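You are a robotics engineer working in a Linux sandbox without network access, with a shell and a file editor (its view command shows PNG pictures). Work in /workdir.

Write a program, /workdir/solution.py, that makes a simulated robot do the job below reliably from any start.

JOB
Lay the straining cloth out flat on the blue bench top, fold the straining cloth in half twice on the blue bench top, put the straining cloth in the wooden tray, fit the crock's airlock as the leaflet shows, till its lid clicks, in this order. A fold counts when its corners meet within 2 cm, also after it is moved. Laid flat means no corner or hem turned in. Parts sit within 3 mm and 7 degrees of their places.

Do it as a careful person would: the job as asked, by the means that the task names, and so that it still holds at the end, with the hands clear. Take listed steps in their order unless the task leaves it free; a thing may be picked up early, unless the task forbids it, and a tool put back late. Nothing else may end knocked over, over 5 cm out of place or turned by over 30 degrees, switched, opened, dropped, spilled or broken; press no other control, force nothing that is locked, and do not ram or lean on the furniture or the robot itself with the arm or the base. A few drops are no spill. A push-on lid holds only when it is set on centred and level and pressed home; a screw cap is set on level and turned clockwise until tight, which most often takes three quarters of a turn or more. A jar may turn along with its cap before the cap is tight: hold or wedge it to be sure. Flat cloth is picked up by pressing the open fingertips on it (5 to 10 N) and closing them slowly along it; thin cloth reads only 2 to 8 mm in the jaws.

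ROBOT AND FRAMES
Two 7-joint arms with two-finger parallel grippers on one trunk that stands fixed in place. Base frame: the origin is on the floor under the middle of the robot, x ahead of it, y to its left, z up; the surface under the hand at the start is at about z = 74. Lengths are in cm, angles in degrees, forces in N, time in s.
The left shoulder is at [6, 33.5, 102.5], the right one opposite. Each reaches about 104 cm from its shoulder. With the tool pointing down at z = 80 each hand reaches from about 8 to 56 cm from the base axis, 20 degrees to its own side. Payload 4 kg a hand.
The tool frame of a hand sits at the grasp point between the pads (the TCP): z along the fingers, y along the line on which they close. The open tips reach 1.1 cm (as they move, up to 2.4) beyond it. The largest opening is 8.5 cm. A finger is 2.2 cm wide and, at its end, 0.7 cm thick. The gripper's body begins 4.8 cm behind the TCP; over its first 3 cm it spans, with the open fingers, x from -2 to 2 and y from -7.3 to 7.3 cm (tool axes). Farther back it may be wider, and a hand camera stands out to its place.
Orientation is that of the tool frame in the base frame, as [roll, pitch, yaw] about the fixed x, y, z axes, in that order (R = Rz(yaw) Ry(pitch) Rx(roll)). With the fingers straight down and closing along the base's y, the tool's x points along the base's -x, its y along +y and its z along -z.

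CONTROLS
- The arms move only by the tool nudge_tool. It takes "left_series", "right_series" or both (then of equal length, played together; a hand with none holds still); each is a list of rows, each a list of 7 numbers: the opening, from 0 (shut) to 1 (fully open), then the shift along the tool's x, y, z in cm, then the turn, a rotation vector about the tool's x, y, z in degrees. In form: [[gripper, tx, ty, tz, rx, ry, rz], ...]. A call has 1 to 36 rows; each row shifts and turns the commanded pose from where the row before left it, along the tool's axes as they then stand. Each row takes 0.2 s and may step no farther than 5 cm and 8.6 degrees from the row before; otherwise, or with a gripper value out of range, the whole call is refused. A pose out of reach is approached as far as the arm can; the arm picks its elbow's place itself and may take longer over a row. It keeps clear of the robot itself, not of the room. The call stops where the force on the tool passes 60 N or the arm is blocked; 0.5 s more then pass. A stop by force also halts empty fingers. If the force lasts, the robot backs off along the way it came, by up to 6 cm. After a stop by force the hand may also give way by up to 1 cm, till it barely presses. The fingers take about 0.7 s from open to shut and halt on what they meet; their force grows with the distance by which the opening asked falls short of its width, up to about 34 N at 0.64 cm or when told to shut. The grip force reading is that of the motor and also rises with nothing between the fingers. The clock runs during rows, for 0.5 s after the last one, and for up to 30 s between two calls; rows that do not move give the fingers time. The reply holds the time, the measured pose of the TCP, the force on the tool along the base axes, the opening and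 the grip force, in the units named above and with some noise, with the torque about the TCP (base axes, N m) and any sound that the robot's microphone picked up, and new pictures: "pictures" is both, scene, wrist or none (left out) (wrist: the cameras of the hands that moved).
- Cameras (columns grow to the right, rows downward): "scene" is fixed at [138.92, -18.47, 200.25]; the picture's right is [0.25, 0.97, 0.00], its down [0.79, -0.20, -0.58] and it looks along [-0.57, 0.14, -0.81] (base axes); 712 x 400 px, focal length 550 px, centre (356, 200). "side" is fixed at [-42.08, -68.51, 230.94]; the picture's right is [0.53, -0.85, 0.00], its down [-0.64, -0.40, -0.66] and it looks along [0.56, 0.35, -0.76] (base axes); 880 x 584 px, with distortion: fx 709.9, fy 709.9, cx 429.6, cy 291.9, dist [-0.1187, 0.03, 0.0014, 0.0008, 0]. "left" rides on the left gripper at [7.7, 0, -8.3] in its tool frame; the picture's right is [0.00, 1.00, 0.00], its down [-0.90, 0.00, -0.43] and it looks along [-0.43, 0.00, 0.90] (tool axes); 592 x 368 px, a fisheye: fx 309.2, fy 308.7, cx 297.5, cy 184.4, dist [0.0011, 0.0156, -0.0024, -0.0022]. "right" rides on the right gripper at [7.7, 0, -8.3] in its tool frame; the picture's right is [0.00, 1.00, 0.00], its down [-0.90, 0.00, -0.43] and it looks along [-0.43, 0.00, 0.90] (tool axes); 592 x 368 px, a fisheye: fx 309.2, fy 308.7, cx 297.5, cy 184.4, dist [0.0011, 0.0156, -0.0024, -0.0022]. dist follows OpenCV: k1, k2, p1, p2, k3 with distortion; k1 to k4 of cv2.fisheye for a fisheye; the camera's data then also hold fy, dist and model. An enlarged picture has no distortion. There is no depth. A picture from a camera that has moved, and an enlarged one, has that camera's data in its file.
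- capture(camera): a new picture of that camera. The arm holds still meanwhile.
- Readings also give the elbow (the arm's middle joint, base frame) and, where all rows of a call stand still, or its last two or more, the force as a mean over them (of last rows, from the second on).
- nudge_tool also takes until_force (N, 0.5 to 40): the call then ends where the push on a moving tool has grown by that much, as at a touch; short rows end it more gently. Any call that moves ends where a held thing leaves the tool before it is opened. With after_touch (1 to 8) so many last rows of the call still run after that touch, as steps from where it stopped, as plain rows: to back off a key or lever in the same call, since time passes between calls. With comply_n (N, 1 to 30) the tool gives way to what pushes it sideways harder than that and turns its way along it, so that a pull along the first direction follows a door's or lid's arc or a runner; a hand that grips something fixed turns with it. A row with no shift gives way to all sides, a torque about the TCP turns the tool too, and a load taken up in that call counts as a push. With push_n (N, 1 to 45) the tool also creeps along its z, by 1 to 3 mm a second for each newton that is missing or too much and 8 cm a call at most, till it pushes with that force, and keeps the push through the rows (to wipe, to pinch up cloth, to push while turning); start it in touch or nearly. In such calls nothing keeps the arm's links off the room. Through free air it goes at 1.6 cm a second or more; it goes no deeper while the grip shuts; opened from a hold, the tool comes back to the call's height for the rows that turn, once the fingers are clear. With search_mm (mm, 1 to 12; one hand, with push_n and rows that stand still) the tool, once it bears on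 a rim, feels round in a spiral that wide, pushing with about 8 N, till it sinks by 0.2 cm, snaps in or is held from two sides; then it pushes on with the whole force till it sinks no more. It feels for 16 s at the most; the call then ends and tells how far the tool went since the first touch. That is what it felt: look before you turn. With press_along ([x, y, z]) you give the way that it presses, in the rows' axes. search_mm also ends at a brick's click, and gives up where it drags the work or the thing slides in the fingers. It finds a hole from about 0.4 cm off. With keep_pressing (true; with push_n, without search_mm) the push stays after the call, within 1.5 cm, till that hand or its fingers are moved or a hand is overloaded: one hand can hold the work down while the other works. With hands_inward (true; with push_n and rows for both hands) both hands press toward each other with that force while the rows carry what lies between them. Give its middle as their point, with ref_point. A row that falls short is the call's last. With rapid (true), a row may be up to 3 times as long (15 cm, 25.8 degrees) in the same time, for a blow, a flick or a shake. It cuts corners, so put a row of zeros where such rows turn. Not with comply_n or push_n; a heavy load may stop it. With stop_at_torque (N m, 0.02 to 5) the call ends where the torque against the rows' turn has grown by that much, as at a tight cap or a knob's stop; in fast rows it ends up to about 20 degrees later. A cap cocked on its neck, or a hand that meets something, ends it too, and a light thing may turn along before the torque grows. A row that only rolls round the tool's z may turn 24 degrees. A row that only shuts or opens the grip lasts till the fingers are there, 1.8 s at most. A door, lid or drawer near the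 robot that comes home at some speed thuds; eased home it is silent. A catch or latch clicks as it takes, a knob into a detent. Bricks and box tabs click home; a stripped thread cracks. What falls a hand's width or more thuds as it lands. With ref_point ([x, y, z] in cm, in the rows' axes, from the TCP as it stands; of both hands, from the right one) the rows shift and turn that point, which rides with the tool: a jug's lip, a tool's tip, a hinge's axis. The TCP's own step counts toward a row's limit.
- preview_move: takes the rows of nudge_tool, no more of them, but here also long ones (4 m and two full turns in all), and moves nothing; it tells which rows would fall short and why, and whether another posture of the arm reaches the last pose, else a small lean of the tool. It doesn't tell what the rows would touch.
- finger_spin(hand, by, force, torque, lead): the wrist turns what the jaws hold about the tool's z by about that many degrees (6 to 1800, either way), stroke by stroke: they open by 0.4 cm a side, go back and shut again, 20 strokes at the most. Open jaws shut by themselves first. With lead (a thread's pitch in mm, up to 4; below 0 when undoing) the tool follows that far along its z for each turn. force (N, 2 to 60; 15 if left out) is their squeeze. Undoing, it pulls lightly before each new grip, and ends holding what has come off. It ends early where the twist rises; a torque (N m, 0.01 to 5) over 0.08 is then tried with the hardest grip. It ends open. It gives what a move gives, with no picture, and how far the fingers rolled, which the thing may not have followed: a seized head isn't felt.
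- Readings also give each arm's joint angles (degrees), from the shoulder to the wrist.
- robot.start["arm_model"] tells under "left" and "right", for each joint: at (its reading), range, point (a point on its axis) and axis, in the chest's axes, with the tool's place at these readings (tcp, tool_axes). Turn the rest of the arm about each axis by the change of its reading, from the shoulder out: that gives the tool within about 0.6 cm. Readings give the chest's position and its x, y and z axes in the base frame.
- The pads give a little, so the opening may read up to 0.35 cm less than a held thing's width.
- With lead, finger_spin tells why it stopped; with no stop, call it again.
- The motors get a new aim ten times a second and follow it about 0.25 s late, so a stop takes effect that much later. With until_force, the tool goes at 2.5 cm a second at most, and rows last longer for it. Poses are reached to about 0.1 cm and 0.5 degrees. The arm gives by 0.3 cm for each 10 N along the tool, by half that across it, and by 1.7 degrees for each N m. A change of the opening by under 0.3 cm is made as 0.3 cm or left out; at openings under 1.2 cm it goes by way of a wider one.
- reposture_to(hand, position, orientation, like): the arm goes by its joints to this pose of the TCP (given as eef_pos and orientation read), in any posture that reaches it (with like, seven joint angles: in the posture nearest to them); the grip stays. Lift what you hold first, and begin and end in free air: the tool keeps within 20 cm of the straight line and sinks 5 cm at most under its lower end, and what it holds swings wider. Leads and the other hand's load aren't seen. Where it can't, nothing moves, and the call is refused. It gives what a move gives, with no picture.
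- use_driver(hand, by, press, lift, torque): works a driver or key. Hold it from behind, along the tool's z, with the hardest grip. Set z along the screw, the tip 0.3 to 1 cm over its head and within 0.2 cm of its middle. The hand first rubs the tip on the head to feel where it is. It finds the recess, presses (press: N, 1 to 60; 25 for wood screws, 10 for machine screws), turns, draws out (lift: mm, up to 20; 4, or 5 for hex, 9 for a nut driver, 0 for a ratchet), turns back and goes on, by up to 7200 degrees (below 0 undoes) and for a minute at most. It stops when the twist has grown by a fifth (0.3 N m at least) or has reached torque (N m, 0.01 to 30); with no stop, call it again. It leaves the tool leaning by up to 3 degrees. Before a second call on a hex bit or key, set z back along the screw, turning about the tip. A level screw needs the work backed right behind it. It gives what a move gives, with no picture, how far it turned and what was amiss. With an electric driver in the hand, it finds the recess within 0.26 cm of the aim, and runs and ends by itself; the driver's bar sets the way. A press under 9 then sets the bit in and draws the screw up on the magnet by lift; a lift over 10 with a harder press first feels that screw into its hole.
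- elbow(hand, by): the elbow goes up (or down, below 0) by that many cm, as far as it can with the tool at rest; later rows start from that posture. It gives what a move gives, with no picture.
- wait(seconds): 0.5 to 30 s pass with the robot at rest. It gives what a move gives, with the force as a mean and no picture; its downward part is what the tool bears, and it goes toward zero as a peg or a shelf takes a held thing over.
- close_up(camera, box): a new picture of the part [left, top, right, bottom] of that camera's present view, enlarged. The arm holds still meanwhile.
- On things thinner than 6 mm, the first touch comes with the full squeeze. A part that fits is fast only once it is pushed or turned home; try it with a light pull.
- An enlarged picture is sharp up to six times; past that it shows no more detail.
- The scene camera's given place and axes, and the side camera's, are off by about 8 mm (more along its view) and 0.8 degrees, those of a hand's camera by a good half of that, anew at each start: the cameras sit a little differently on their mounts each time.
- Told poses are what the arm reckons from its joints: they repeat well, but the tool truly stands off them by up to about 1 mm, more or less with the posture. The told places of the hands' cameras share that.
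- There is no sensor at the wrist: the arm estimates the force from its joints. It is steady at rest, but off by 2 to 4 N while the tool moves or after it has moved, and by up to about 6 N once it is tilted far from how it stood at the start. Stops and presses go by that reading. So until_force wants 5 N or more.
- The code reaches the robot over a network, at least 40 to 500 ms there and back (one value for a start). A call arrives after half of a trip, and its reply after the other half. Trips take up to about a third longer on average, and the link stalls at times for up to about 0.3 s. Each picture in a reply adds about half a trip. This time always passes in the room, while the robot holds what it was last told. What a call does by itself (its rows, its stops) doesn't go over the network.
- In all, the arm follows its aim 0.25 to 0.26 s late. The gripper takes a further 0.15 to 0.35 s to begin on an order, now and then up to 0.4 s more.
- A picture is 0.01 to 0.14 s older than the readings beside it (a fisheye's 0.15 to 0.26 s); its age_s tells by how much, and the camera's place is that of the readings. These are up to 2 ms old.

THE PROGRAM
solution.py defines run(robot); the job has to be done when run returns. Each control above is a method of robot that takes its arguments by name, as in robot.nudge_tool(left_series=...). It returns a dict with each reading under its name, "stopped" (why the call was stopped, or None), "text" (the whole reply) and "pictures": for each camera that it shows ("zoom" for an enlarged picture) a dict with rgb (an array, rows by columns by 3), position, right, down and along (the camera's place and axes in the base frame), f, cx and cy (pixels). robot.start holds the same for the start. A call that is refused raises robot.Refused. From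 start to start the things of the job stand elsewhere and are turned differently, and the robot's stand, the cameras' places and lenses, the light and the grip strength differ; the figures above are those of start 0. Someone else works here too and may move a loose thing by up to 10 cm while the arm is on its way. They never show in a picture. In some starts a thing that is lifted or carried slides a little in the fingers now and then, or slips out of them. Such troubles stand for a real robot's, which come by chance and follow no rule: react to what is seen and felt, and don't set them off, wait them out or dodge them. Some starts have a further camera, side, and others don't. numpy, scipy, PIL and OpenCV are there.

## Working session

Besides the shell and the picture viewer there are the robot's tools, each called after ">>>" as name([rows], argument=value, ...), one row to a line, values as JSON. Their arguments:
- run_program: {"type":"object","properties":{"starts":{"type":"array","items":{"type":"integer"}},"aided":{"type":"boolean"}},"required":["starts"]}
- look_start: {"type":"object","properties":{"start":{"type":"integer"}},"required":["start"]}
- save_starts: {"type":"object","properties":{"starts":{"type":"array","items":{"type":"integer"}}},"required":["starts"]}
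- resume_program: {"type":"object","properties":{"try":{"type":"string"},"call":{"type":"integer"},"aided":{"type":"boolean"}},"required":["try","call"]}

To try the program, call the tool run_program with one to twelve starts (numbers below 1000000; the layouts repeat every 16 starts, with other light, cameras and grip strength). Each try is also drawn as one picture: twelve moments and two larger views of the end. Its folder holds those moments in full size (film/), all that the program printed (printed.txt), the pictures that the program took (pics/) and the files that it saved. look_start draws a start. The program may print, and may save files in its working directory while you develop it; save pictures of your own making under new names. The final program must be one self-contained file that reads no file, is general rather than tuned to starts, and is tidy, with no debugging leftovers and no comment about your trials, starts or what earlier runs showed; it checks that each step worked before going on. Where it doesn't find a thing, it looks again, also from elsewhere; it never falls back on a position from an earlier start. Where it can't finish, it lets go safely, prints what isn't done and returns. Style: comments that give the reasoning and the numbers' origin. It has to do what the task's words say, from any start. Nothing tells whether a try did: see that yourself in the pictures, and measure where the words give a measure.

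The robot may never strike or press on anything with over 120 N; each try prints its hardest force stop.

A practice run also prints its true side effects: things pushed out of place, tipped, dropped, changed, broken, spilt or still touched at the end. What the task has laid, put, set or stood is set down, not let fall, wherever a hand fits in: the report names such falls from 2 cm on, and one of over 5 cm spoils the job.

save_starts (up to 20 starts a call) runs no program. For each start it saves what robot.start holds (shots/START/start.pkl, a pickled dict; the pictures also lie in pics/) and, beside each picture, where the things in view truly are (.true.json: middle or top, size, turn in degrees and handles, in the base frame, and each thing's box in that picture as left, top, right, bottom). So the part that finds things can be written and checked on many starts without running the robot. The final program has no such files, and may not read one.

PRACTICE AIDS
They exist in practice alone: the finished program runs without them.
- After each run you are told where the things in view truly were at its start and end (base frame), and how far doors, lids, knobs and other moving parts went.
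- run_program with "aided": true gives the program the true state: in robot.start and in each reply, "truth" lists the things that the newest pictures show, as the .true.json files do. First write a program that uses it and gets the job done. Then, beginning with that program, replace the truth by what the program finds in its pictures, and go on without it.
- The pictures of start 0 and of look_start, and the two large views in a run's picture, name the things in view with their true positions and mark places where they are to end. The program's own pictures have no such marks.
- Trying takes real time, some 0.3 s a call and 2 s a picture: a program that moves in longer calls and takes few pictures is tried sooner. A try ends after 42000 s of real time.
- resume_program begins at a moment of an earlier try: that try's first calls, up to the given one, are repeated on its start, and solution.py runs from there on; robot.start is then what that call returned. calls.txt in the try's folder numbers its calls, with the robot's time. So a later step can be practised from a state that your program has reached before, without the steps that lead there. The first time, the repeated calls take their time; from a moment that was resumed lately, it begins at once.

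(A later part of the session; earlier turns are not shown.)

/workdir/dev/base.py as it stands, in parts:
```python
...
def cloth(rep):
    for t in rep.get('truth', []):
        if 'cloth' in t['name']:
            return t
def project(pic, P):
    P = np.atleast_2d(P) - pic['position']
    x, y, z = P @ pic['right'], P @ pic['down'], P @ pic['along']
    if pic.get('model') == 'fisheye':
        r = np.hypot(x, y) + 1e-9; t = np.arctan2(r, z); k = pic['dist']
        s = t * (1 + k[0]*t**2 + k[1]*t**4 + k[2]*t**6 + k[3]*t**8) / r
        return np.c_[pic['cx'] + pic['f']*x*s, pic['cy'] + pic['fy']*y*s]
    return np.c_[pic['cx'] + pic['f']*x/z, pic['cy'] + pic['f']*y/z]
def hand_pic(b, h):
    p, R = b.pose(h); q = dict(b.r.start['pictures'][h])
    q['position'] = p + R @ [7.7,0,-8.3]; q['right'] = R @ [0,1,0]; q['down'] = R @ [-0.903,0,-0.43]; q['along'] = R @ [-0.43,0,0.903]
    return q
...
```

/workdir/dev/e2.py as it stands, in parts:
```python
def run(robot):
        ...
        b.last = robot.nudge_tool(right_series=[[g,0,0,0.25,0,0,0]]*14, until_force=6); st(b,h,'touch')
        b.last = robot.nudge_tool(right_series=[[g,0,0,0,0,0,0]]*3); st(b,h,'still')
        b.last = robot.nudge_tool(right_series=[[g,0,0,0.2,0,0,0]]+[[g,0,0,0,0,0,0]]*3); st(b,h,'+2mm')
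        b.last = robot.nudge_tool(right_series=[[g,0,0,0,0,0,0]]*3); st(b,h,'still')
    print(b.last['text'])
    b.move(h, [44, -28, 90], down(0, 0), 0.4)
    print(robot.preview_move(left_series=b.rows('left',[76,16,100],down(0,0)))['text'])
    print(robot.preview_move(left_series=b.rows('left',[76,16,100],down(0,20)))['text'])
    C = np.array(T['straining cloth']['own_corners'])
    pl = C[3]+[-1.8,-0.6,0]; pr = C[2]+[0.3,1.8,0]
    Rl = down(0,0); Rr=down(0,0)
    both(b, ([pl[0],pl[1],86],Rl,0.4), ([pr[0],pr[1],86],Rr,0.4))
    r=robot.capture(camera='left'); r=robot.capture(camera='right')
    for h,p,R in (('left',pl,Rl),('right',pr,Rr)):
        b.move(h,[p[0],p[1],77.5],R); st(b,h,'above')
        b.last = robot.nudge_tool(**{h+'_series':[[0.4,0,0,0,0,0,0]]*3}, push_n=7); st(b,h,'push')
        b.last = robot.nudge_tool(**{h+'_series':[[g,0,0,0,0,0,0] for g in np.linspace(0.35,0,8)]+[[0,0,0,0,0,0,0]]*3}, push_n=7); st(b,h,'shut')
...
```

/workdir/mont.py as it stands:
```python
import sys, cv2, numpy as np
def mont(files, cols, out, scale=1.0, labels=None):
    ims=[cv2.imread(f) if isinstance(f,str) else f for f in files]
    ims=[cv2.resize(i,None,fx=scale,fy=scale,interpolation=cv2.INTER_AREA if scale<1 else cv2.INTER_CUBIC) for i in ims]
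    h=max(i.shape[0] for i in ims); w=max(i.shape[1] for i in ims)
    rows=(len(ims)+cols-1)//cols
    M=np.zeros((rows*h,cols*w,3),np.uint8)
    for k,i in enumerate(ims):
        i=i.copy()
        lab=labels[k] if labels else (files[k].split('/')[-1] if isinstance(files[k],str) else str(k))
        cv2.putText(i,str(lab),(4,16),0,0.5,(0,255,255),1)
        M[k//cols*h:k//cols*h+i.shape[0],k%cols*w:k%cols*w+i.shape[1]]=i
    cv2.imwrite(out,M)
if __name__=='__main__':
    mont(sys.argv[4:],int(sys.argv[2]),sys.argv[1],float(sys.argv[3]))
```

>>> run_program(starts=[0,3,7,9,12,14], aided=true)

```text
start 0: the program ran to its end; ended at 9 s after 7 calls; force stops 0; side effects: none; picture: runs/004_start0/film.png
truly, at the start (base frame, cm): straining cloth middle [51.3, -13.0, 76.1], its own corners [[45.2, -5.8, 74.1], [41.4, -16.4, 74.7], [50.7, -24.7, 74.1], [53.1, -5.4, 75.2]], 23% lying open; blue bench top top [72.0, -9.9, 74.0], turned -90.0 degrees; wooden tray top [65.2, -36.8, 74.4], turned -82.0 degrees; cider crock middle [62.9, 17.5, 81.6], turned -142.0 degrees; green neck ring middle [42.8, 41.2, 74.5], turned -165.0 degrees; rubber bung middle [54.8, 31.9, 75.4], turned 72.0 degrees; airlock cup middle [47.1, 22.2, 77.5], turned 139.0 degrees; yellow float middle [61.8, 4.2, 76.0], turned -25.0 degrees; red airlock lid middle [57.8, 41.7, 75.1], turned 44.0 degrees; drilled block middle [45.5, 31.1, 75.5], turned -90.0 degrees; wooden tray middle [65.2, -36.8, 75.7], turned -82.0 degrees
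truly, at the end (base frame, cm): straining cloth middle [51.3, -13.0, 76.1], its own corners [[45.2, -5.8, 74.1], [41.4, -16.4, 74.7], [50.7, -24.7, 74.1], [53.1, -5.4, 75.2]], 23% lying open; blue bench top top [72.0, -9.9, 74.0], turned -90.0 degrees; wooden tray top [65.2, -36.8, 74.4], turned -82.0 degrees; cider crock middle [62.9, 17.5, 81.6], turned -142.0 degrees; green neck ring middle [42.8, 41.2, 74.5], turned -165.0 degrees; rubber bung middle [54.8, 31.9, 75.4], turned 72.0 degrees; airlock cup middle [47.1, 22.2, 77.5], turned 139.0 degrees; yellow float middle [61.8, 4.2, 76.0], turned -25.0 degrees; red airlock lid middle [57.8, 41.7, 75.1], turned 44.0 degrees; wooden tray middle [65.2, -36.8, 75.7], turned -82.0 degrees

start 3: the program ran to its end; ended at 7 s after 7 calls; force stops 0; side effects: none; picture: runs/004_start3/film.png
truly, at the start (base frame, cm): straining cloth middle [57.8, -1.9, 76.2], its own corners [[50.2, 4.1, 74.1], [47.2, -5.3, 76.2], [59.1, -11.5, 74.1], [57.9, 4.8, 76.3]], 23% lying open; blue bench top top [72.0, -4.9, 74.0], turned -90.0 degrees; wooden tray top [62.3, -39.1, 74.4], turned -114.0 degrees; cider crock middle [71.4, 21.3, 81.6], turned -75.0 degrees; green neck ring middle [47.1, 11.1, 74.5], turned 108.0 degrees; rubber bung middle [60.1, 36.0, 75.4], turned -54.0 degrees; airlock cup middle [64.5, 46.6, 77.5], turned 21.0 degrees; yellow float middle [51.4, 26.3, 76.0], turned -74.0 degrees; red airlock lid middle [53.3, 46.1, 75.1], turned -59.0 degrees; wooden tray middle [62.3, -39.1, 75.7], turned -114.0 degrees; drilled block middle [45.5, 36.1, 75.5], turned -90.0 degrees
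truly, at the end (base frame, cm): straining cloth middle [57.8, -1.9, 76.2], its own corners [[50.2, 4.1, 74.1], [47.2, -5.3, 76.2], [59.1, -11.5, 74.1], [57.9, 4.8, 76.3]], 23% lying open; blue bench top top [72.0, -4.9, 74.0], turned -90.0 degrees; wooden tray top [62.3, -39.1, 74.4], turned -114.0 degrees; cider crock middle [71.4, 21.3, 81.6], turned -75.0 degrees; green neck ring middle [47.1, 11.1, 74.5], turned 108.0 degrees; rubber bung middle [60.1, 36.0, 75.4], turned -54.0 degrees; airlock cup middle [64.5, 46.6, 77.5], turned 21.0 degrees; yellow float middle [51.4, 26.3, 76.0], turned -74.0 degrees; red airlock lid middle [53.3, 46.1, 75.1], turned -59.0 degrees; wooden tray middle [62.3, -39.1, 75.7], turned -114.0 degrees; airlock leaflet middle [91.0, 23.0, 87.3], turned -88.0 degrees; drilled block middle [45.5, 36.1, 75.5], turned -90.0 degrees

start 7: the program ran to its end; ended at 9 s after 7 calls; force stops 0; side effects: none; picture: runs/004_start7/film.png
truly, at the start (base frame, cm): straining cloth middle [58.1, 9.5, 76.1], its own corners [[50.3, 13.6, 74.1], [47.1, 5.1, 75.0], [62.4, -2.1, 74.1], [58.1, 13.5, 77.2]], 24% lying open; blue bench top top [77.0, 5.1, 74.0], turned -90.0 degrees; wooden tray top [70.4, -31.6, 74.4], turned -63.0 degrees; cider crock middle [70.5, 38.8, 81.6], turned -137.0 degrees; green neck ring middle [56.1, 38.1, 74.5], turned 173.0 degrees; rubber bung middle [54.9, 57.5, 75.4], turned 16.0 degrees; airlock cup middle [55.3, 25.8, 75.7], turned -164.0 degrees; yellow float middle [57.1, 21.6, 76.0], turned 119.0 degrees; red airlock lid middle [67.2, 55.2, 75.1], turned -23.0 degrees; drilled block middle [50.5, 46.1, 75.5], turned -90.0 degrees
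truly, at the end (base frame, cm): straining cloth middle [58.1, 9.5, 76.1], its own corners [[50.3, 13.6, 74.1], [47.1, 5.1, 75.0], [62.4, -2.1, 74.1], [58.1, 13.5, 77.2]], 24% lying open; blue bench top top [77.0, 5.1, 74.0], turned -90.0 degrees; wooden tray top [70.4, -31.6, 74.4], turned -63.0 degrees; cider crock middle [70.5, 38.8, 81.6], turned -137.0 degrees; green neck ring middle [56.1, 38.1, 74.5], turned 173.0 degrees; rubber bung middle [54.9, 57.5, 75.4], turned 16.0 degrees; airlock cup middle [55.3, 25.8, 75.7], turned -164.0 degrees; yellow float middle [57.1, 21.6, 76.0], turned 119.0 degrees; red airlock lid middle [67.2, 55.2, 75.1], turned -23.0 degrees; drilled block middle [50.5, 46.1, 75.5], turned -90.0 degrees; wooden tray middle [70.4, -31.6, 75.7], turned -63.0 degrees; airlock leaflet middle [93.9, 39.8, 87.3], turned -78.0 degrees

start 9: the program ran to its end; ended at 9 s after 7 calls; force stops 0; side effects: none; picture: runs/004_start9/film.png
truly, at the start (base frame, cm): straining cloth middle [62.7, -8.9, 75.9], its own corners [[54.6, -5.9, 74.1], [53.5, -15.1, 75.2], [69.6, -15.1, 74.1], [62.3, -5.8, 77.5]], 25% lying open; blue bench top top [72.0, -9.9, 74.0], turned -90.0 degrees; wooden tray top [64.2, -51.4, 74.4], turned -71.0 degrees; cider crock middle [73.4, 18.1, 81.6], turned 141.0 degrees; green neck ring middle [61.3, 39.7, 74.5], turned -101.0 degrees; rubber bung middle [56.4, 29.4, 75.4], turned -124.0 degrees; airlock cup middle [72.1, 35.0, 77.5], turned -158.0 degrees; yellow float middle [40.8, 22.2, 76.0], turned 87.0 degrees; red airlock lid middle [60.4, 19.6, 75.1], turned -32.0 degrees; drilled block middle [45.5, 31.1, 75.5], turned -90.0 degrees
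truly, at the end (base frame, cm): straining cloth middle [62.7, -8.9, 75.9], its own corners [[54.6, -5.9, 74.1], [53.5, -15.1, 75.2], [69.6, -15.1, 74.1], [62.3, -5.8, 77.5]], 25% lying open; blue bench top top [72.0, -9.9, 74.0], turned -90.0 degrees; wooden tray top [64.2, -51.4, 74.4], turned -71.0 degrees; cider crock middle [73.4, 18.1, 81.6], turned 141.0 degrees; green neck ring middle [61.3, 39.7, 74.5], turned -101.0 degrees; rubber bung middle [56.4, 29.4, 75.4], turned -124.0 degrees; airlock cup middle [72.1, 35.0, 77.5], turned -158.0 degrees; yellow float middle [40.8, 22.2, 76.0], turned 87.0 degrees; red airlock lid middle [60.4, 19.6, 75.1], turned -32.0 degrees; wooden tray middle [64.2, -51.4, 75.7], turned -71.0 degrees; drilled block middle [45.5, 31.1, 75.5], turned -90.0 degrees; airlock leaflet middle [95.3, 27.9, 87.3], turned -89.0 degrees

start 12: the program ran to its end; ended at 7 s after 7 calls; force stops 0; side effects: none; picture: runs/004_start12/film.png
truly, at the start (base frame, cm): straining cloth middle [65.4, -8.4, 76.0], its own corners [[58.0, -1.4, 74.1], [53.0, -10.4, 75.5], [65.7, -21.6, 74.1], [77.4, -1.4, 74.1]], 29% lying open; blue bench top top [77.0, -9.9, 74.0], turned -90.0 degrees; wooden tray top [73.8, -43.1, 74.4], turned -89.0 degrees; cider crock middle [72.3, 18.3, 81.6], turned -85.0 degrees; green neck ring middle [58.4, 27.7, 74.5], turned -6.0 degrees; rubber bung middle [59.2, 17.2, 75.4], turned 114.0 degrees; airlock cup middle [71.9, 37.9, 77.5], turned 16.0 degrees; yellow float middle [47.8, 37.1, 76.0], turned 102.0 degrees; red airlock lid middle [60.5, 44.2, 75.1], turned 139.0 degrees; drilled block middle [50.5, 31.1, 75.5], turned -90.0 degrees
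truly, at the end (base frame, cm): straining cloth middle [65.4, -8.4, 76.0], its own corners [[58.0, -1.4, 74.1], [53.0, -10.4, 75.5], [65.7, -21.6, 74.1], [77.4, -1.4, 74.1]], 29% lying open; blue bench top top [77.0, -9.9, 74.0], turned -90.0 degrees; wooden tray top [73.8, -43.1, 74.4], turned -89.0 degrees; cider crock middle [72.3, 18.3, 81.6], turned -85.0 degrees; green neck ring middle [58.4, 27.7, 74.5], turned -6.0 degrees; rubber bung middle [59.2, 17.2, 75.4], turned 114.0 degrees; airlock cup middle [71.9, 37.9, 77.5], turned 16.0 degrees; yellow float middle [47.8, 37.1, 76.0], turned 102.0 degrees; red airlock lid middle [60.5, 44.2, 75.1], turned 139.0 degrees; drilled block middle [50.5, 31.1, 75.5], turned -90.0 degrees; wooden tray middle [73.8, -43.1, 75.7], turned -89.0 degrees; airlock leaflet middle [95.5, 28.1, 87.3], turned -75.0 degrees

start 14: the program ran to its end; ended at 7 s after 7 calls; force stops 0; side effects: none; picture: runs/004_start14/film.png
truly, at the start (base frame, cm): straining cloth middle [58.0, -6.4, 76.0], its own corners [[55.2, 2.0, 74.1], [47.2, -4.5, 74.3], [55.0, -16.2, 74.1], [63.0, -7.8, 80.3]], 24% lying open; blue bench top top [77.0, -4.9, 74.0], turned -90.0 degrees; wooden tray top [70.7, -47.9, 74.4], turned -100.0 degrees; cider crock middle [68.7, 12.4, 81.6], turned 54.0 degrees; green neck ring middle [67.8, 36.2, 74.5], turned -94.0 degrees; rubber bung middle [49.8, 49.2, 75.4], turned -130.0 degrees; airlock cup middle [50.2, 23.8, 77.5], turned -27.0 degrees; yellow float middle [68.2, 42.7, 76.0], turned 22.0 degrees; red airlock lid middle [62.8, 27.1, 75.1], turned 17.0 degrees; drilled block middle [50.5, 36.1, 75.5], turned -90.0 degrees
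truly, at the end (base frame, cm): straining cloth middle [58.0, -6.4, 76.0], its own corners [[55.2, 2.0, 74.1], [47.2, -4.5, 74.3], [55.0, -16.2, 74.1], [63.0, -7.8, 80.3]], 24% lying open; blue bench top top [77.0, -4.9, 74.0], turned -90.0 degrees; wooden tray top [70.7, -47.9, 74.4], turned -100.0 degrees; cider crock middle [68.7, 12.4, 81.6], turned 54.0 degrees; green neck ring middle [67.8, 36.2, 74.5], turned -94.0 degrees; rubber bung middle [49.8, 49.2, 75.4], turned -130.0 degrees; airlock cup middle [50.2, 23.8, 77.5], turned -27.0 degrees; yellow float middle [68.2, 42.7, 76.0], turned 22.0 degrees; red airlock lid middle [62.8, 27.1, 75.1], turned 17.0 degrees; wooden tray middle [70.7, -47.9, 75.7], turned -100.0 degrees; drilled block middle [50.5, 36.1, 75.5], turned -90.0 degrees
```

```bash
cd /workdir; ls -l --time-style=full-iso runs/*/printed.txt; ls runs/004*/ runs/004*/pics
```

```text
-rw-r--r-- 1 agent agent 2369 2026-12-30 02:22:21.038167181 +0000 runs/002_start0/printed.txt
-rw-r--r-- 1 agent agent 8116 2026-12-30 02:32:57.782138586 +0000 runs/003_start2/printed.txt
-rw-r--r-- 1 agent agent    0 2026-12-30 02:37:04.081946724 +0000 runs/004_start0/printed.txt
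-rw-r--r-- 1 agent agent    0 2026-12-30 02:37:03.939201537 +0000 runs/004_start12/printed.txt
-rw-r--r-- 1 agent agent    0 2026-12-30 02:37:04.792932431 +0000 runs/004_start14/printed.txt
-rw-r--r-- 1 agent agent    0 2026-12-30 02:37:03.114139907 +0000 runs/004_start3/printed.txt
-rw-r--r-- 1 agent agent    0 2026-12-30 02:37:03.552340114 +0000 runs/004_start7/printed.txt
-rw-r--r-- 1 agent agent    0 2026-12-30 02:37:03.000438027 +0000 runs/004_start9/printed.txt
runs/004_start0/:
calls.txt
film
film.png
pics
printed.txt
solution.py
survey.pkl

runs/004_start0/pics:
000_left.json
000_left.png
000_right.json
000_right.png
000_scene.json
000_scene.png
000_side.json
000_side.png
002_left.json
002_left.png
003_right.json
003_right.png
006_zoom.json
006_zoom.png
008_zoom.json
008_zoom.png

runs/004_start12/:
calls.txt
film
film.png
pics
printed.txt
solution.py
survey.pkl

runs/004_start12/pics:
000_left.json
000_left.png
000_right.json
000_right.png
000_scene.json
000_scene.png
000_side.json
000_side.png
002_left.json
002_left.png
003_right.json
003_right.png
005_zoom.json
005_zoom.png
008_zoom.json
008_zoom.png

runs/004_start14/:
calls.txt
film
film.png
pics
printed.txt
solution.py
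survey.pkl

runs/004_start14/pics:
000_left.json
000_left.png
000_right.json
000_right.png
000_scene.json
000_scene.png
000_side.json
000_side.png
002_left.json
002_left.png
003_right.json
003_right.png
005_zoom.json
005_zoom.png
008_zoom.json
008_zoom.png

runs/004_start3/:
calls.txt
film
film.png
pics
printed.txt
solution.py
survey.pkl

runs/004_start3/pics:
000_left.json
000_left.png
000_right.json
000_right.png
000_scene.json
000_scene.png
000_side.json
000_side.png
002_left.json
002_left.png
003_right.json
003_right.png
005_zoom.json
005_zoom.png
008_zoom.json
008_zoom.png

runs/004_start7/:
calls.txt
film
film.png
pics
printed.txt
solution.py
survey.pkl

runs/004_start7/pics:
000_left.json
000_left.png
000_right.json
000_right.png
000_scene.json
000_scene.png
000_side.json
000_side.png
002_left.json
002_left.png
003_right.json
003_right.png
005_zoom.json
005_zoom.png
008_zoom.json
008_zoom.png

runs/004_start9/:
calls.txt
film
film.png
pics
printed.txt
solution.py
survey.pkl

runs/004_start9/pics:
000_left.json
000_left.png
000_right.json
000_right.png
000_scene.json
000_scene.png
000_side.json
000_side.png
002_left.json
002_left.png
003_right.json
003_right.png
006_zoom.json
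006_zoom.png
008_zoom.json
008_zoom.png
```

```bash
cd /workdir; cat > t1.py <<'E'
import sys,pickle; sys.path.insert(0,'dev')
from base import *; from mont import *
ims=[];labs=[]
for s in (0,3,7,9,12,14):
    o=pickle.load(open('runs/004_start%d/survey.pkl'%s,'rb'))
    r=o[4]; p=r['pictures']['zoom']; im=p['rgb'][:,:,::-1].copy()
    for i,(u,v) in enumerate(project(p,cloth(r)['own_corners'])):
        cv2.circle(im,(int(u),int(v)),5,(255,0,255),1); cv2.putText(im,str(i),(int(u)+6,int(v)),0,0.5,(255,0,255),1)
    ims.append(im); labs.append(s)
mont(ims,3,'v/a.png',1,labs)
E
python3 t1.py
```

```text
(no output)
```

View /workdir/v/a.png

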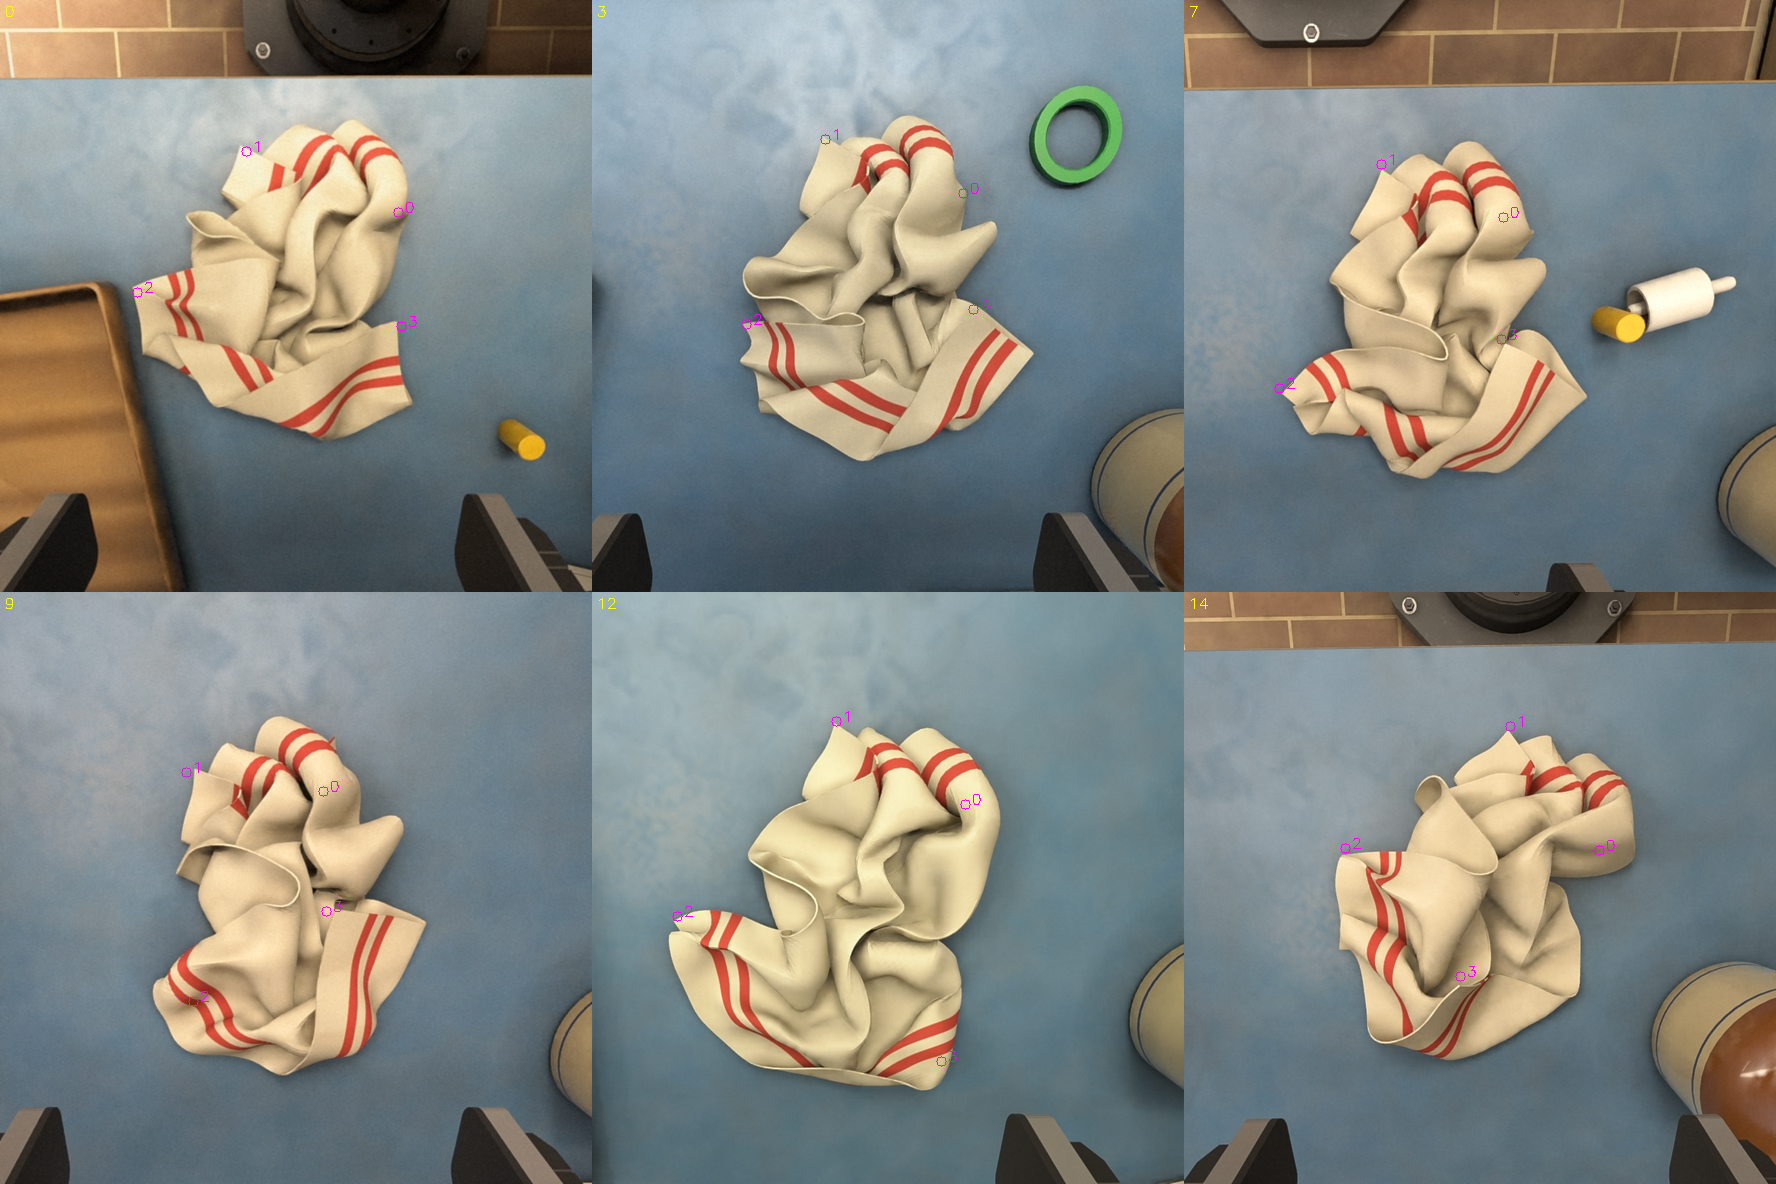

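```bash
cd /workdir; cat > dev/base.py <<'E'
import math, pickle
import numpy as np
import cv2
from scipy.spatial.transform import Rotation as Rot
H2=('left','right')
def rot_of(rpy):
    return Rot.from_euler('xyz', rpy, degrees=True).as_matrix()
def down(yaw=0.0, tilt=0.0):
    return (Rot.from_euler('z', yaw, degrees=True) * Rot.from_euler('y', 180 - tilt, degrees=True)).as_matrix()
def tip_len(gap):
    return float(np.interp(gap,[0,2.6,4.24,6.45,8.53],[2.4,2.38,2.22,1.79,1.09]))
LOG=open('log.txt','w')
def log(*a):
    print(*a,file=LOG); LOG.flush()
class Bot:
    def __init__(s, robot):
        s.r = robot; s.last = robot.start
        s.g = {h: min(1, s.last[h + '_finger_gap'] / 8.5) for h in H2}
        for h in H2:
            if s.g[h]<0.1: s.g[h]=0
        s.cmd = {h: s.pose(h) for h in H2}
    def pose(s, h):
        return np.array(s.last[h + '_eef_pos'], float), rot_of(s.last[h + '_orientation'])
    def path(s, plan, step=4.0, turn=7.0, **kw):
        """plan: hand -> list of waypoints (p,R,g[,n]); same count per hand"""
        rows = {h: [] for h in plan}
        for k in range(len(next(iter(plan.values())))):
            n = 1
            for h, w in plan.items():
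                p0, R0 = s.cmd[h]; w=w[k]
                p = p0 if w[0] is None else np.array(w[0], float); R = R0 if w[1] is None else w[1]
                a = np.degrees(Rot.from_matrix(R0.T @ R).magnitude())
                n = max(n, math.ceil(np.linalg.norm(p - p0) / step), math.ceil(a / turn), w[3] if len(w)>3 else 1)
            for h, w in plan.items():
                p0, R0 = s.cmd[h]; w=w[k]
                p = p0 if w[0] is None else np.array(w[0], float); R = R0 if w[1] is None else w[1]
                g = s.g[h] if w[2] is None else w[2]
                rv = Rot.from_matrix(R0.T @ R).as_rotvec() / n; Rc = R0
                for i in range(n):
                    rows[h].append([float(g), *map(float, Rc.T @ (p - p0) / n), *map(float, np.degrees(rv))])
                    Rc = Rc @ Rot.from_rotvec(rv).as_matrix()
                s.cmd[h] = (p, R); s.g[h] = g
        n = len(next(iter(rows.values())))
        pics = kw.pop('pictures', None)
        for i in range(0, n, 36):
            k2 = dict(kw)
            if pics and i + 36 >= n: k2['pictures'] = pics
            s.last = s.r.nudge_tool(**{h + '_series': r[i:i + 36] for h, r in rows.items()}, **k2)
            if s.last['stopped']: break
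        if s.last['stopped'] or 'push_n' in kw:
            for h in plan:
                p, R = s.pose(h)
                f = np.array(s.last[h + '_contact_force'])
                s.cmd[h] = (p - 0.04 * R[:, 2] * (f @ R[:, 2]), s.cmd[h][1] if 'push_n' in kw or 'until_force' in kw else R)
        return s.last
    def move(s, h, p, R=None, g=None, **kw):
        return s.path({h: [(p, R, g)]}, **kw)
def truth(rep):
    return {t['name'] + ('_top' if 'top' in t else ''): t for t in rep['truth']}
def st(b, tag='', hs=H2):
    r = b.last
    for h in hs:
        log(tag, h[0], 't', r['time'], r[h + '_eef_pos'], [round(x) for x in r[h + '_orientation']], 'F', r[h + '_contact_force'], 'gap', r[h + '_finger_gap'], r[h + '_gripper_force'], (r['stopped'] or '')[:60])
def cloth(rep):
    for t in rep.get('truth', []):
        if 'cloth' in t['name']:
            return t
def cl(b, tag='', cam='side'):
    r=b.r.capture(camera=cam); c=cloth(r)
    if c is None: r=b.r.capture(camera='scene'); c=cloth(r)
    log(tag, c['own_corners'], 'top', c['top_z'], 'open', c['lies_open'])
    return np.array(c['own_corners'])
def project(pic, P):
    P = np.atleast_2d(P) - pic['position']
    x, y, z = P @ pic['right'], P @ pic['down'], P @ pic['along']
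    if pic.get('model') == 'fisheye':
        r = np.hypot(x, y) + 1e-9; t = np.arctan2(r, z); k = pic['dist']
        s = t * (1 + k[0]*t**2 + k[1]*t**4 + k[2]*t**6 + k[3]*t**8) / r
        return np.c_[pic['cx'] + pic['f']*x*s, pic['cy'] + pic['fy']*y*s]
    return np.c_[pic['cx'] + pic['f']*x/z, pic['cy'] + pic['f']*y/z]
def hand_pic(b, h):
    p, R = b.pose(h); q = dict(f=309.2,fy=308.7,cx=297.5,cy=184.4,dist=[0,0.0156,0,0],model='fisheye')
    q['position'] = p + R @ [7.7,0,-8.3]; q['right'] = R @ [0,1,0]; q['down'] = R @ [-0.903,0,-0.43]; q['along'] = R @ [-0.43,0,0.903]
    return q
def zoom_at(b, h, P, half):
    q = hand_pic(b, h); u, v = project(q, P)[0]
    s = half / np.linalg.norm(np.array(P) - q['position']) * q['f']
    H, W = 368,592
    box = [int(max(0,u-s)), int(max(0,v-s)), int(min(W,u+s)), int(min(H,v+s))]
    return b.r.close_up(camera=h, box=box)
def tcp_for(xy, R, gap, z):
    """TCP such that the lowest tip edge is at (xy,z)"""
    tip = R[:,2]*tip_len(gap)
    lean = R[2,0]
    low = -R[:,0]*1.1*np.clip(lean/0.1,-1,1)
    return np.array([xy[0],xy[1],z]) - tip - low
def pinch(b, spots, gap=3.4, push=7, steps=(0.75,0.5,0.25,0), z0=82):
    """spots: hand->(xy,R)"""
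    g=gap/8.5
    b.path({h:[(tcp_for(xy,R,gap,z0),R,g),(tcp_for(xy,R,gap,74.6),R,g)] for h,(xy,R) in spots.items()}, step=3)
    b.path({h:[(None,None,g,6)] for h in spots}, push_n=push, press_along=[float(x) for x in next(iter(spots.values()))[1].T@[0,0,-1]]); st(b,'push',spots)
    b.path({h:[(None,None,g*k) for k in steps]+[(None,None,0,2)] for h in spots}, push_n=push, press_along=[float(x) for x in next(iter(spots.values()))[1].T@[0,0,-1]]); st(b,'shut',spots)
E
cat > dev/e4.py <<'E'
def run(robot):
    b = Bot(robot)
    T = truth(robot.start)
    c = np.array(T['straining cloth']['centre']); C=np.array(T['straining cloth']['own_corners'])
    k = np.array(T['cider crock']['centre']); tr=T['wooden tray_top']
    a=np.radians(tr['yaw']); ytr=tr['top'][1]+13.5*(abs(np.sin(a))+abs(np.cos(a)))
    edge=T['blue bench top_top']['top'][0]-34
    yc=max(ytr+17.5,(ytr+k[1]-6)/2-3)
    spots={}
    for h,i in (('left',3),('right',2)):
        d=C[i,:2]-c[:2]; d/=np.linalg.norm(d)
        xy=C[i,:2]-2.3*d
        spots[h]=(xy,down(0,15))
    b.path({h:[(tcp_for(xy,R,3.4,95),R,0.4)] for h,(xy,R) in spots.items()})
    pinch(b,spots)
    b.path({h:[(b.cmd[h][0]+[0,0,5],None,None)] for h in H2},pictures='wrist'); st(b,'up'); cl(b)
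    w=abs(b.cmd['left'][0][1]-b.cmd['right'][0][1])
    S={'left':1,'right':-1}
    b.path({h:[([c[0],c[1]+S[h]*max(w,22)/2,118],down(0,15),0)] for h in H2},pictures='wrist'); st(b,'high'); cl(b)
    b.path({h:[([c[0],c[1]+S[h]*17,118],down(0,15),0)] for h in H2},step=0.4,until_force=6,pictures='wrist'); st(b,'spread'); cl(b)
    w=abs(b.cmd['left'][0][1]-b.cmd['right'][0][1])-0.5
    b.path({h:[([edge-6,yc+S[h]*w/2,118],down(0,15),0),([edge-6,yc+S[h]*w/2,84],down(0,15),0,12),(None,None,None,3)] for h in H2}); st(b,'front'); cl(b)
    b.path({h:[([edge+5,yc+S[h]*w/2,80],down(0,15),0),([edge+38,yc+S[h]*w/2,77.2],down(0,25),0)] for h in H2},step=2); st(b,'drawn'); cl(b)
    b.path({h:[(None,None,0.35),(None,None,0.35,2),(b.cmd[h][0]+[0,0,8],None,None)] for h in H2}); st(b,'rel')
    b.path({'left':[([edge+15,yc+35,108],down(0,0),1)],'right':[([edge+20,yc,112],down(0,-8),1)]})
    cl(b,'end')
    zoom_at(b,'right',[edge+20,yc,74],26)
E
cat dev/base.py dev/e4.py > solution.py
```

```text
(no output)
```

>>> run_program(starts=[2,8,12,10], aided=true)

```text
start 2: the program ran to its end; ended at 38 s after 18 calls; force stops 0; side effects: none; picture: runs/005_start2/film.png
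truly, at the start (base frame, cm): straining cloth middle [54.4, -10.2, 76.0], its own corners [[45.7, -6.3, 74.1], [44.2, -15.3, 77.3], [58.0, -20.3, 74.1], [63.6, 2.7, 74.1]], 29% lying open; blue bench top top [72.0, -4.9, 74.0], turned -90.0 degrees; wooden tray top [60.4, -44.0, 74.4], turned -63.0 degrees; cider crock middle [74.3, 15.8, 81.6], turned 157.0 degrees; green neck ring middle [55.9, 20.1, 74.5], turned 99.0 degrees; rubber bung middle [60.6, 29.5, 75.4], turned -63.0 degrees; airlock cup middle [50.2, 14.8, 75.7], turned 83.0 degrees; yellow float middle [64.0, 35.2, 76.0], turned 131.0 degrees; red airlock lid middle [62.7, 42.4, 75.1], turned -14.0 degrees; drilled block middle [45.5, 36.1, 75.5], turned -90.0 degrees
truly, at the end (base frame, cm): straining cloth middle [61.6, -10.3, 74.2], its own corners [[40.4, 4.4, 74.1], [45.2, -29.6, 74.1], [75.2, -25.2, 74.5], [78.2, 7.6, 74.1]], 92% lying open; blue bench top top [72.0, -4.9, 74.0], turned -90.0 degrees; wooden tray top [60.4, -44.0, 74.4], turned -63.0 degrees; cider crock middle [76.4, 16.6, 81.6], turned 172.0 degrees; green neck ring middle [55.9, 20.1, 74.5], turned 99.0 degrees; rubber bung middle [60.6, 29.5, 75.4], turned -63.0 degrees; airlock cup middle [50.2, 14.8, 75.7], turned 83.0 degrees; yellow float middle [64.0, 35.2, 76.0], turned 131.0 degrees; red airlock lid middle [62.7, 42.4, 75.1], turned -14.0 degrees; drilled block middle [45.5, 36.1, 75.5], turned -90.0 degrees

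start 8: the program ran to its end; ended at 41 s after 18 calls; force stops 0; side effects: none; picture: runs/005_start8/film.png
truly, at the start (base frame, cm): straining cloth middle [58.8, -7.7, 75.9], its own corners [[52.9, 0.0, 74.1], [48.4, -9.8, 74.9], [57.3, -18.0, 74.1], [75.3, -3.1, 74.1]], 28% lying open; blue bench top top [72.0, -9.9, 74.0], turned -90.0 degrees; wooden tray top [68.0, -46.7, 74.4], turned -108.0 degrees; cider crock middle [66.0, 16.4, 81.6], turned 154.0 degrees; green neck ring middle [51.3, 13.7, 74.5], turned 17.0 degrees; rubber bung middle [48.4, 3.2, 75.4], turned -113.0 degrees; airlock cup middle [56.6, 29.8, 77.5], turned 3.0 degrees; yellow float middle [60.9, 45.1, 76.0], turned 26.0 degrees; red airlock lid middle [72.8, 36.0, 75.1], turned 43.0 degrees; drilled block middle [45.5, 31.1, 75.5], turned -90.0 degrees
truly, at the end (base frame, cm): straining cloth middle [59.7, -27.2, 75.0], its own corners [[37.9, -15.3, 75.2], [47.7, -27.4, 74.4], [76.1, -30.0, 75.3], [53.7, -28.0, 77.1]], 33% lying open; blue bench top top [72.0, -9.9, 74.0], turned -90.0 degrees; wooden tray top [68.0, -46.7, 74.4], turned -108.0 degrees; cider crock middle [66.0, 16.4, 81.6], turned 154.0 degrees; green neck ring middle [51.3, 13.7, 74.5], turned 17.0 degrees; rubber bung middle [48.4, 3.2, 75.4], turned -113.0 degrees; airlock cup middle [56.6, 29.8, 77.5], turned 3.0 degrees; yellow float middle [60.9, 45.1, 76.0], turned 26.0 degrees; red airlock lid middle [72.8, 36.0, 75.1], turned 43.0 degrees; drilled block middle [45.5, 31.1, 75.5], turned -90.0 degrees

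start 12: the program ran to its end; ended at 42 s after 18 calls; force stops 0; side effects: none; picture: runs/005_start12/film.png
truly, at the start (base frame, cm): straining cloth middle [65.4, -8.4, 76.0], its own corners [[58.0, -1.4, 74.1], [53.0, -10.4, 75.5], [65.7, -21.6, 74.1], [77.4, -1.4, 74.1]], 29% lying open; blue bench top top [77.0, -9.9, 74.0], turned -90.0 degrees; wooden tray top [73.8, -43.1, 74.4], turned -89.0 degrees; cider crock middle [72.3, 18.3, 81.6], turned -85.0 degrees; green neck ring middle [58.4, 27.7, 74.5], turned -6.0 degrees; rubber bung middle [59.2, 17.2, 75.4], turned 114.0 degrees; airlock cup middle [71.9, 37.9, 77.5], turned 16.0 degrees; yellow float middle [47.8, 37.1, 76.0], turned 102.0 degrees; red airlock lid middle [60.5, 44.2, 75.1], turned 139.0 degrees; drilled block middle [50.5, 31.1, 75.5], turned -90.0 degrees
truly, at the end (base frame, cm): straining cloth middle [67.1, -12.1, 74.2], its own corners [[47.9, 5.2, 74.1], [48.5, -29.3, 74.1], [81.3, -27.8, 74.1], [82.3, 2.6, 74.1]], 89% lying open; blue bench top top [77.0, -9.9, 74.0], turned -90.0 degrees; wooden tray top [73.8, -43.1, 74.4], turned -89.0 degrees; cider crock middle [72.3, 18.3, 81.6], turned -85.0 degrees; green neck ring middle [58.4, 27.7, 74.5], turned -6.0 degrees; rubber bung middle [59.2, 17.2, 75.4], turned 114.0 degrees; airlock cup middle [71.9, 37.9, 77.5], turned 16.0 degrees; yellow float middle [47.8, 37.1, 76.0], turned 102.0 degrees; red airlock lid middle [60.5, 44.2, 75.1], turned 139.0 degrees; drilled block middle [50.5, 31.1, 75.5], turned -90.0 degrees; airlock leaflet middle [95.5, 28.1, 87.3], turned -75.0 degrees; wooden tray middle [73.8, -43.1, 75.7], turned -89.0 degrees

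start 10: the program ran to its end; ended at 40 s after 18 calls; force stops 0; side effects: none; picture: runs/005_start10/film.png
truly, at the start (base frame, cm): straining cloth middle [57.2, 2.2, 76.0], its own corners [[51.5, 8.8, 74.1], [46.3, 0.5, 74.7], [57.9, -9.2, 74.1], [69.0, 9.3, 74.1]], 25% lying open; blue bench top top [72.0, 0.1, 74.0], turned -90.0 degrees; wooden tray top [69.7, -39.5, 74.4], turned -66.0 degrees; cider crock middle [72.6, 26.8, 81.6], turned -67.0 degrees; green neck ring middle [42.8, 49.8, 74.5], turned -159.0 degrees; rubber bung middle [57.8, 42.0, 75.4], turned -81.0 degrees; airlock cup middle [43.1, 27.0, 77.5], turned -169.0 degrees; yellow float middle [69.7, 47.9, 76.0], turned 98.0 degrees; red airlock lid middle [59.3, 29.2, 75.1], turned -7.0 degrees; wooden tray middle [69.7, -39.5, 75.7], turned -66.0 degrees; drilled block middle [45.5, 41.1, 75.5], turned -90.0 degrees
truly, at the end (base frame, cm): straining cloth middle [62.8, -7.1, 74.2], its own corners [[40.2, 5.9, 74.1], [47.4, -27.2, 74.1], [80.2, -20.3, 74.1], [78.8, 12.4, 74.5]], 94% lying open; blue bench top top [72.0, 0.1, 74.0], turned -90.0 degrees; wooden tray top [69.7, -39.5, 74.4], turned -66.0 degrees; cider crock middle [72.6, 26.8, 81.6], turned -67.0 degrees; green neck ring middle [42.8, 49.8, 74.5], turned -159.0 degrees; rubber bung middle [57.8, 42.0, 75.4], turned -81.0 degrees; airlock cup middle [43.1, 27.0, 77.5], turned -169.0 degrees; yellow float middle [69.7, 47.9, 76.0], turned 98.0 degrees; red airlock lid middle [59.3, 29.2, 75.1], turned -7.0 degrees; drilled block middle [45.5, 41.1, 75.5], turned -90.0 degrees
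```

```bash
cd /workdir; for s in 2 8; do echo == $s; cat runs/005_start$s/log.txt; done; for s in 10 12; do echo == $s; grep -E "^(up|spread|end)" runs/005_start$s/log.txt; done; python3 -c "
from mont import *; import glob
mont([sorted(glob.glob('runs/005_start%d/pics/*zoom.png'%s))[-1] for s in (2,8,10,12)],4,'v/a.png',0.8)"
```

```text
== 2
push l t 7.7 [62.8, 0.59, 76.56] [-179, 15, -180] F [-1.9, 0.7, 6.5] gap 3.4 0.9 
push r t 7.7 [57.71, -18.16, 76.63] [180, 15, 180] F [-1.5, 1.0, 6.6] gap 3.4 1.0 
shut l t 11.4 [62.81, 0.49, 76.72] [-180, 15, 180] F [-0.3, -1.5, 6.7] gap 0.21 42.6 
shut r t 11.4 [57.76, -17.95, 76.76] [180, 15, -180] F [0.9, 2.5, 6.9] gap 0.21 43.0 
up l t 12.5 [62.72, 0.83, 80.88] [-180, 15, 180] F [-0.8, -0.4, -3.9] gap 0.21 42.7 
up r t 12.5 [57.61, -18.17, 81.24] [-180, 15, -180] F [1.2, 2.4, 0.2] gap 0.21 42.6 
 [[45.7, -6.3, 74.1], [44.2, -15.3, 77.2], [55.6, -19.3, 77.7], [63.2, 1.5, 77.5]] top 80.4 open 0.29
high l t 15.7 [54.24, 1.18, 117.5] [-180, 15, 180] F [-3.3, 0.0, -2.4] gap 0.21 43.1 
high r t 15.7 [54.15, -21.47, 117.64] [-180, 15, -180] F [0.2, 2.3, -2.1] gap 0.21 43.1 
 [[52.5, 5.8, 80.8], [53.1, -25.4, 80.7], [52.1, -22.6, 114.1], [54.7, 1.8, 114.0]] top 116.8 open 0.19
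spread l t 18.9 [54.17, 4.08, 117.47] [-180, 15, 180] F [-2.7, -1.9, -1.8] gap 0.21 42.7 stopped in row 10 (left hand): the force on the tool changed
spread r t 18.9 [54.25, -24.41, 117.67] [180, 15, -180] F [0.3, 3.7, -0.4] gap 0.21 42.8 stopped in row 10 (left hand): the force on the tool changed
 [[52.9, 3.6, 80.5], [50.0, -25.2, 82.6], [52.5, -25.2, 114.2], [54.7, 4.6, 113.9]] top 116.9 open 0.13
front l t 25.2 [32.16, 5.77, 83.86] [-180, 15, 180] F [0.1, -2.1, 0.5] gap 0.21 43.3 
front r t 25.2 [32.05, -22.46, 83.95] [180, 15, -180] F [-0.3, 2.5, -0.8] gap 0.21 42.8 
 [[30.5, 5.9, 46.8], [29.8, -23.7, 48.4], [30.3, -23.3, 80.5], [32.7, 6.4, 80.3]] top 83.2 open 0.14
drawn l t 30.8 [76.03, 5.11, 77.62] [179, 25, 180] F [-6.0, -7.8, 1.8] gap 0.21 42.8 
drawn r t 30.8 [76.01, -22.54, 77.14] [-180, 25, -180] F [1.8, 2.4, -0.4] gap 0.21 42.8 
 [[40.4, 4.4, 74.1], [45.1, -29.6, 74.1], [74.7, -24.0, 74.1], [77.2, 5.9, 74.2]] top 76.1 open 0.9
rel l t 33.8 [76.17, 5.87, 85.1] [180, 25, 180] F [-1.5, 0.1, -0.4] gap 3.0 0.0 
rel r t 33.8 [75.93, -22.51, 85.14] [-180, 25, -180] F [3.0, 1.4, -1.0] gap 3.0 0.1 
end [[40.4, 4.4, 74.1], [45.2, -29.6, 74.1], [75.2, -25.2, 74.5], [78.2, 7.6, 74.1]] top 76.9 open 0.92
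== 8
push l t 7.2 [72.92, -3.34, 76.76] [-180, 15, -180] F [-1.4, 0.9, 6.6] gap 3.4 0.1 
push r t 7.2 [58.18, -15.71, 76.76] [180, 15, 180] F [-1.3, 0.0, 6.3] gap 3.4 0.3 
shut l t 15.0 [73.04, -3.34, 76.83] [-180, 15, -180] F [0.1, 2.7, 6.9] gap 0.0 12.2 
shut r t 15.0 [58.15, -15.57, 76.86] [180, 15, -180] F [-0.9, 0.0, 7.6] gap 0.28 21.9 
up l t 15.9 [72.83, -3.3, 81.22] [-180, 15, -180] F [-0.3, 0.0, 0.6] gap 0.0 12.5 
up r t 15.9 [58.09, -15.75, 81.52] [180, 15, -180] F [-0.8, -0.7, -0.8] gap 0.24 21.6 
 [[52.9, 0.0, 74.1], [48.3, -9.7, 74.8], [60.7, -17.6, 77.1], [76.1, -2.5, 74.3]] top 80.7 open 0.3
high l t 18.9 [58.48, 3.35, 117.61] [-180, 15, -180] F [0.2, 0.8, 1.5] gap 0.0 12.0 
high r t 18.9 [58.62, -18.8, 117.87] [180, 15, -180] F [-1.4, -0.9, -0.4] gap 0.24 21.5 
 [[59.1, -10.9, 74.1], [58.6, -18.3, 82.7], [61.8, -20.0, 113.0], [53.9, -19.2, 89.5]] top 117.1 open 0.1
spread l t 22.8 [58.49, 9.51, 117.69] [-180, 15, -180] F [-1.1, -1.1, 0.9] gap 0.0 12.3 
spread r t 22.8 [58.7, -24.91, 117.86] [180, 15, -180] F [0.4, 0.9, 0.4] gap 0.24 21.5 
 [[59.8, -14.9, 74.1], [60.1, -25.4, 82.6], [61.9, -26.0, 112.9], [55.8, -24.2, 89.1]] top 117.1 open 0.1
front l t 29.3 [31.75, 4.62, 86.42] [180, 15, 180] F [-0.6, 0.6, 2.3] gap 0.0 12.7 
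front r t 29.3 [31.93, -29.18, 87.41] [180, 15, 180] F [-0.1, 0.2, 0.5] gap 0.24 22.0 
 [[34.8, -23.0, 40.5], [33.1, -28.0, 51.6], [35.2, -30.3, 82.5], [29.1, -27.4, 58.7]] top 86.3 open 0.08
drawn l t 34.9 [75.78, 4.59, 79.64] [-180, 25, 180] F [-1.3, -0.1, 1.9] gap 0.0 12.6 
drawn r t 34.9 [75.94, -29.2, 80.66] [-180, 25, -180] F [-0.8, -0.7, 0.3] gap 0.24 21.6 
 [[37.9, -15.3, 75.3], [47.7, -27.4, 74.4], [77.5, -30.0, 76.8], [53.7, -28.1, 77.0]] top 80.1 open 0.31
rel l t 37.1 [75.78, 4.63, 87.61] [-180, 25, 180] F [-0.4, 1.2, 0.5] gap 3.0 0.0 
rel r t 37.1 [75.94, -29.23, 88.67] [-180, 25, -180] F [-0.5, -1.3, -0.4] gap 2.96 0.0 
end [[37.9, -15.3, 75.2], [47.7, -27.4, 74.4], [76.1, -30.0, 75.3], [53.7, -28.0, 77.1]] top 78.9 open 0.33
== 10
up l t 13.4 [67.58, 8.1, 81.37] [-180, 15, -180] F [-1.2, -2.3, -1.0] gap 0.18 31.5 
up r t 13.4 [58.16, -6.84, 81.15] [-180, 15, 180] F [-0.7, 0.2, -1.0] gap 0.18 32.5 
spread l t 19.8 [57.07, 15.53, 117.7] [-180, 15, -180] F [0.0, -4.1, 0.6] gap 0.18 31.5 stopped in row 8 (left hand): the force on the tool changed 
spread r t 19.8 [56.91, -11.33, 117.76] [180, 15, -180] F [0.8, 0.9, -1.1] gap 0.22 32.5 stopped in row 8 (left hand): the force on the tool changed 
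end [[40.2, 5.9, 74.1], [47.4, -27.2, 74.1], [80.2, -20.3, 74.1], [78.8, 12.4, 74.5]] top 77.1 open 0.94
== 12
up l t 18.5 [72.94, -1.02, 81.16] [-180, 14, 180] F [0.0, 0.6, -0.2] gap 0.19 36.3 
up r t 18.5 [66.07, -19.25, 81.23] [-180, 15, -180] F [-1.6, 0.1, -1.3] gap 0.29 19.1 
spread l t 24.4 [66.79, 4.82, 113.04] [-180, 14, 180] F [-1.4, -1.2, 1.8] gap 0.19 36.4 stopped in row 8 (right hand): the force on the tool changed
spread r t 24.4 [65.28, -22.0, 113.92] [180, 15, -180] F [-1.1, 2.1, -1.1] gap 0.29 41.0 stopped in row 8 (right hand): the force on the tool changed
end [[47.9, 5.2, 74.1], [48.5, -29.3, 74.1], [81.3, -27.8, 74.1], [82.3, 2.6, 74.1]] top 76.3 open 0.89
```

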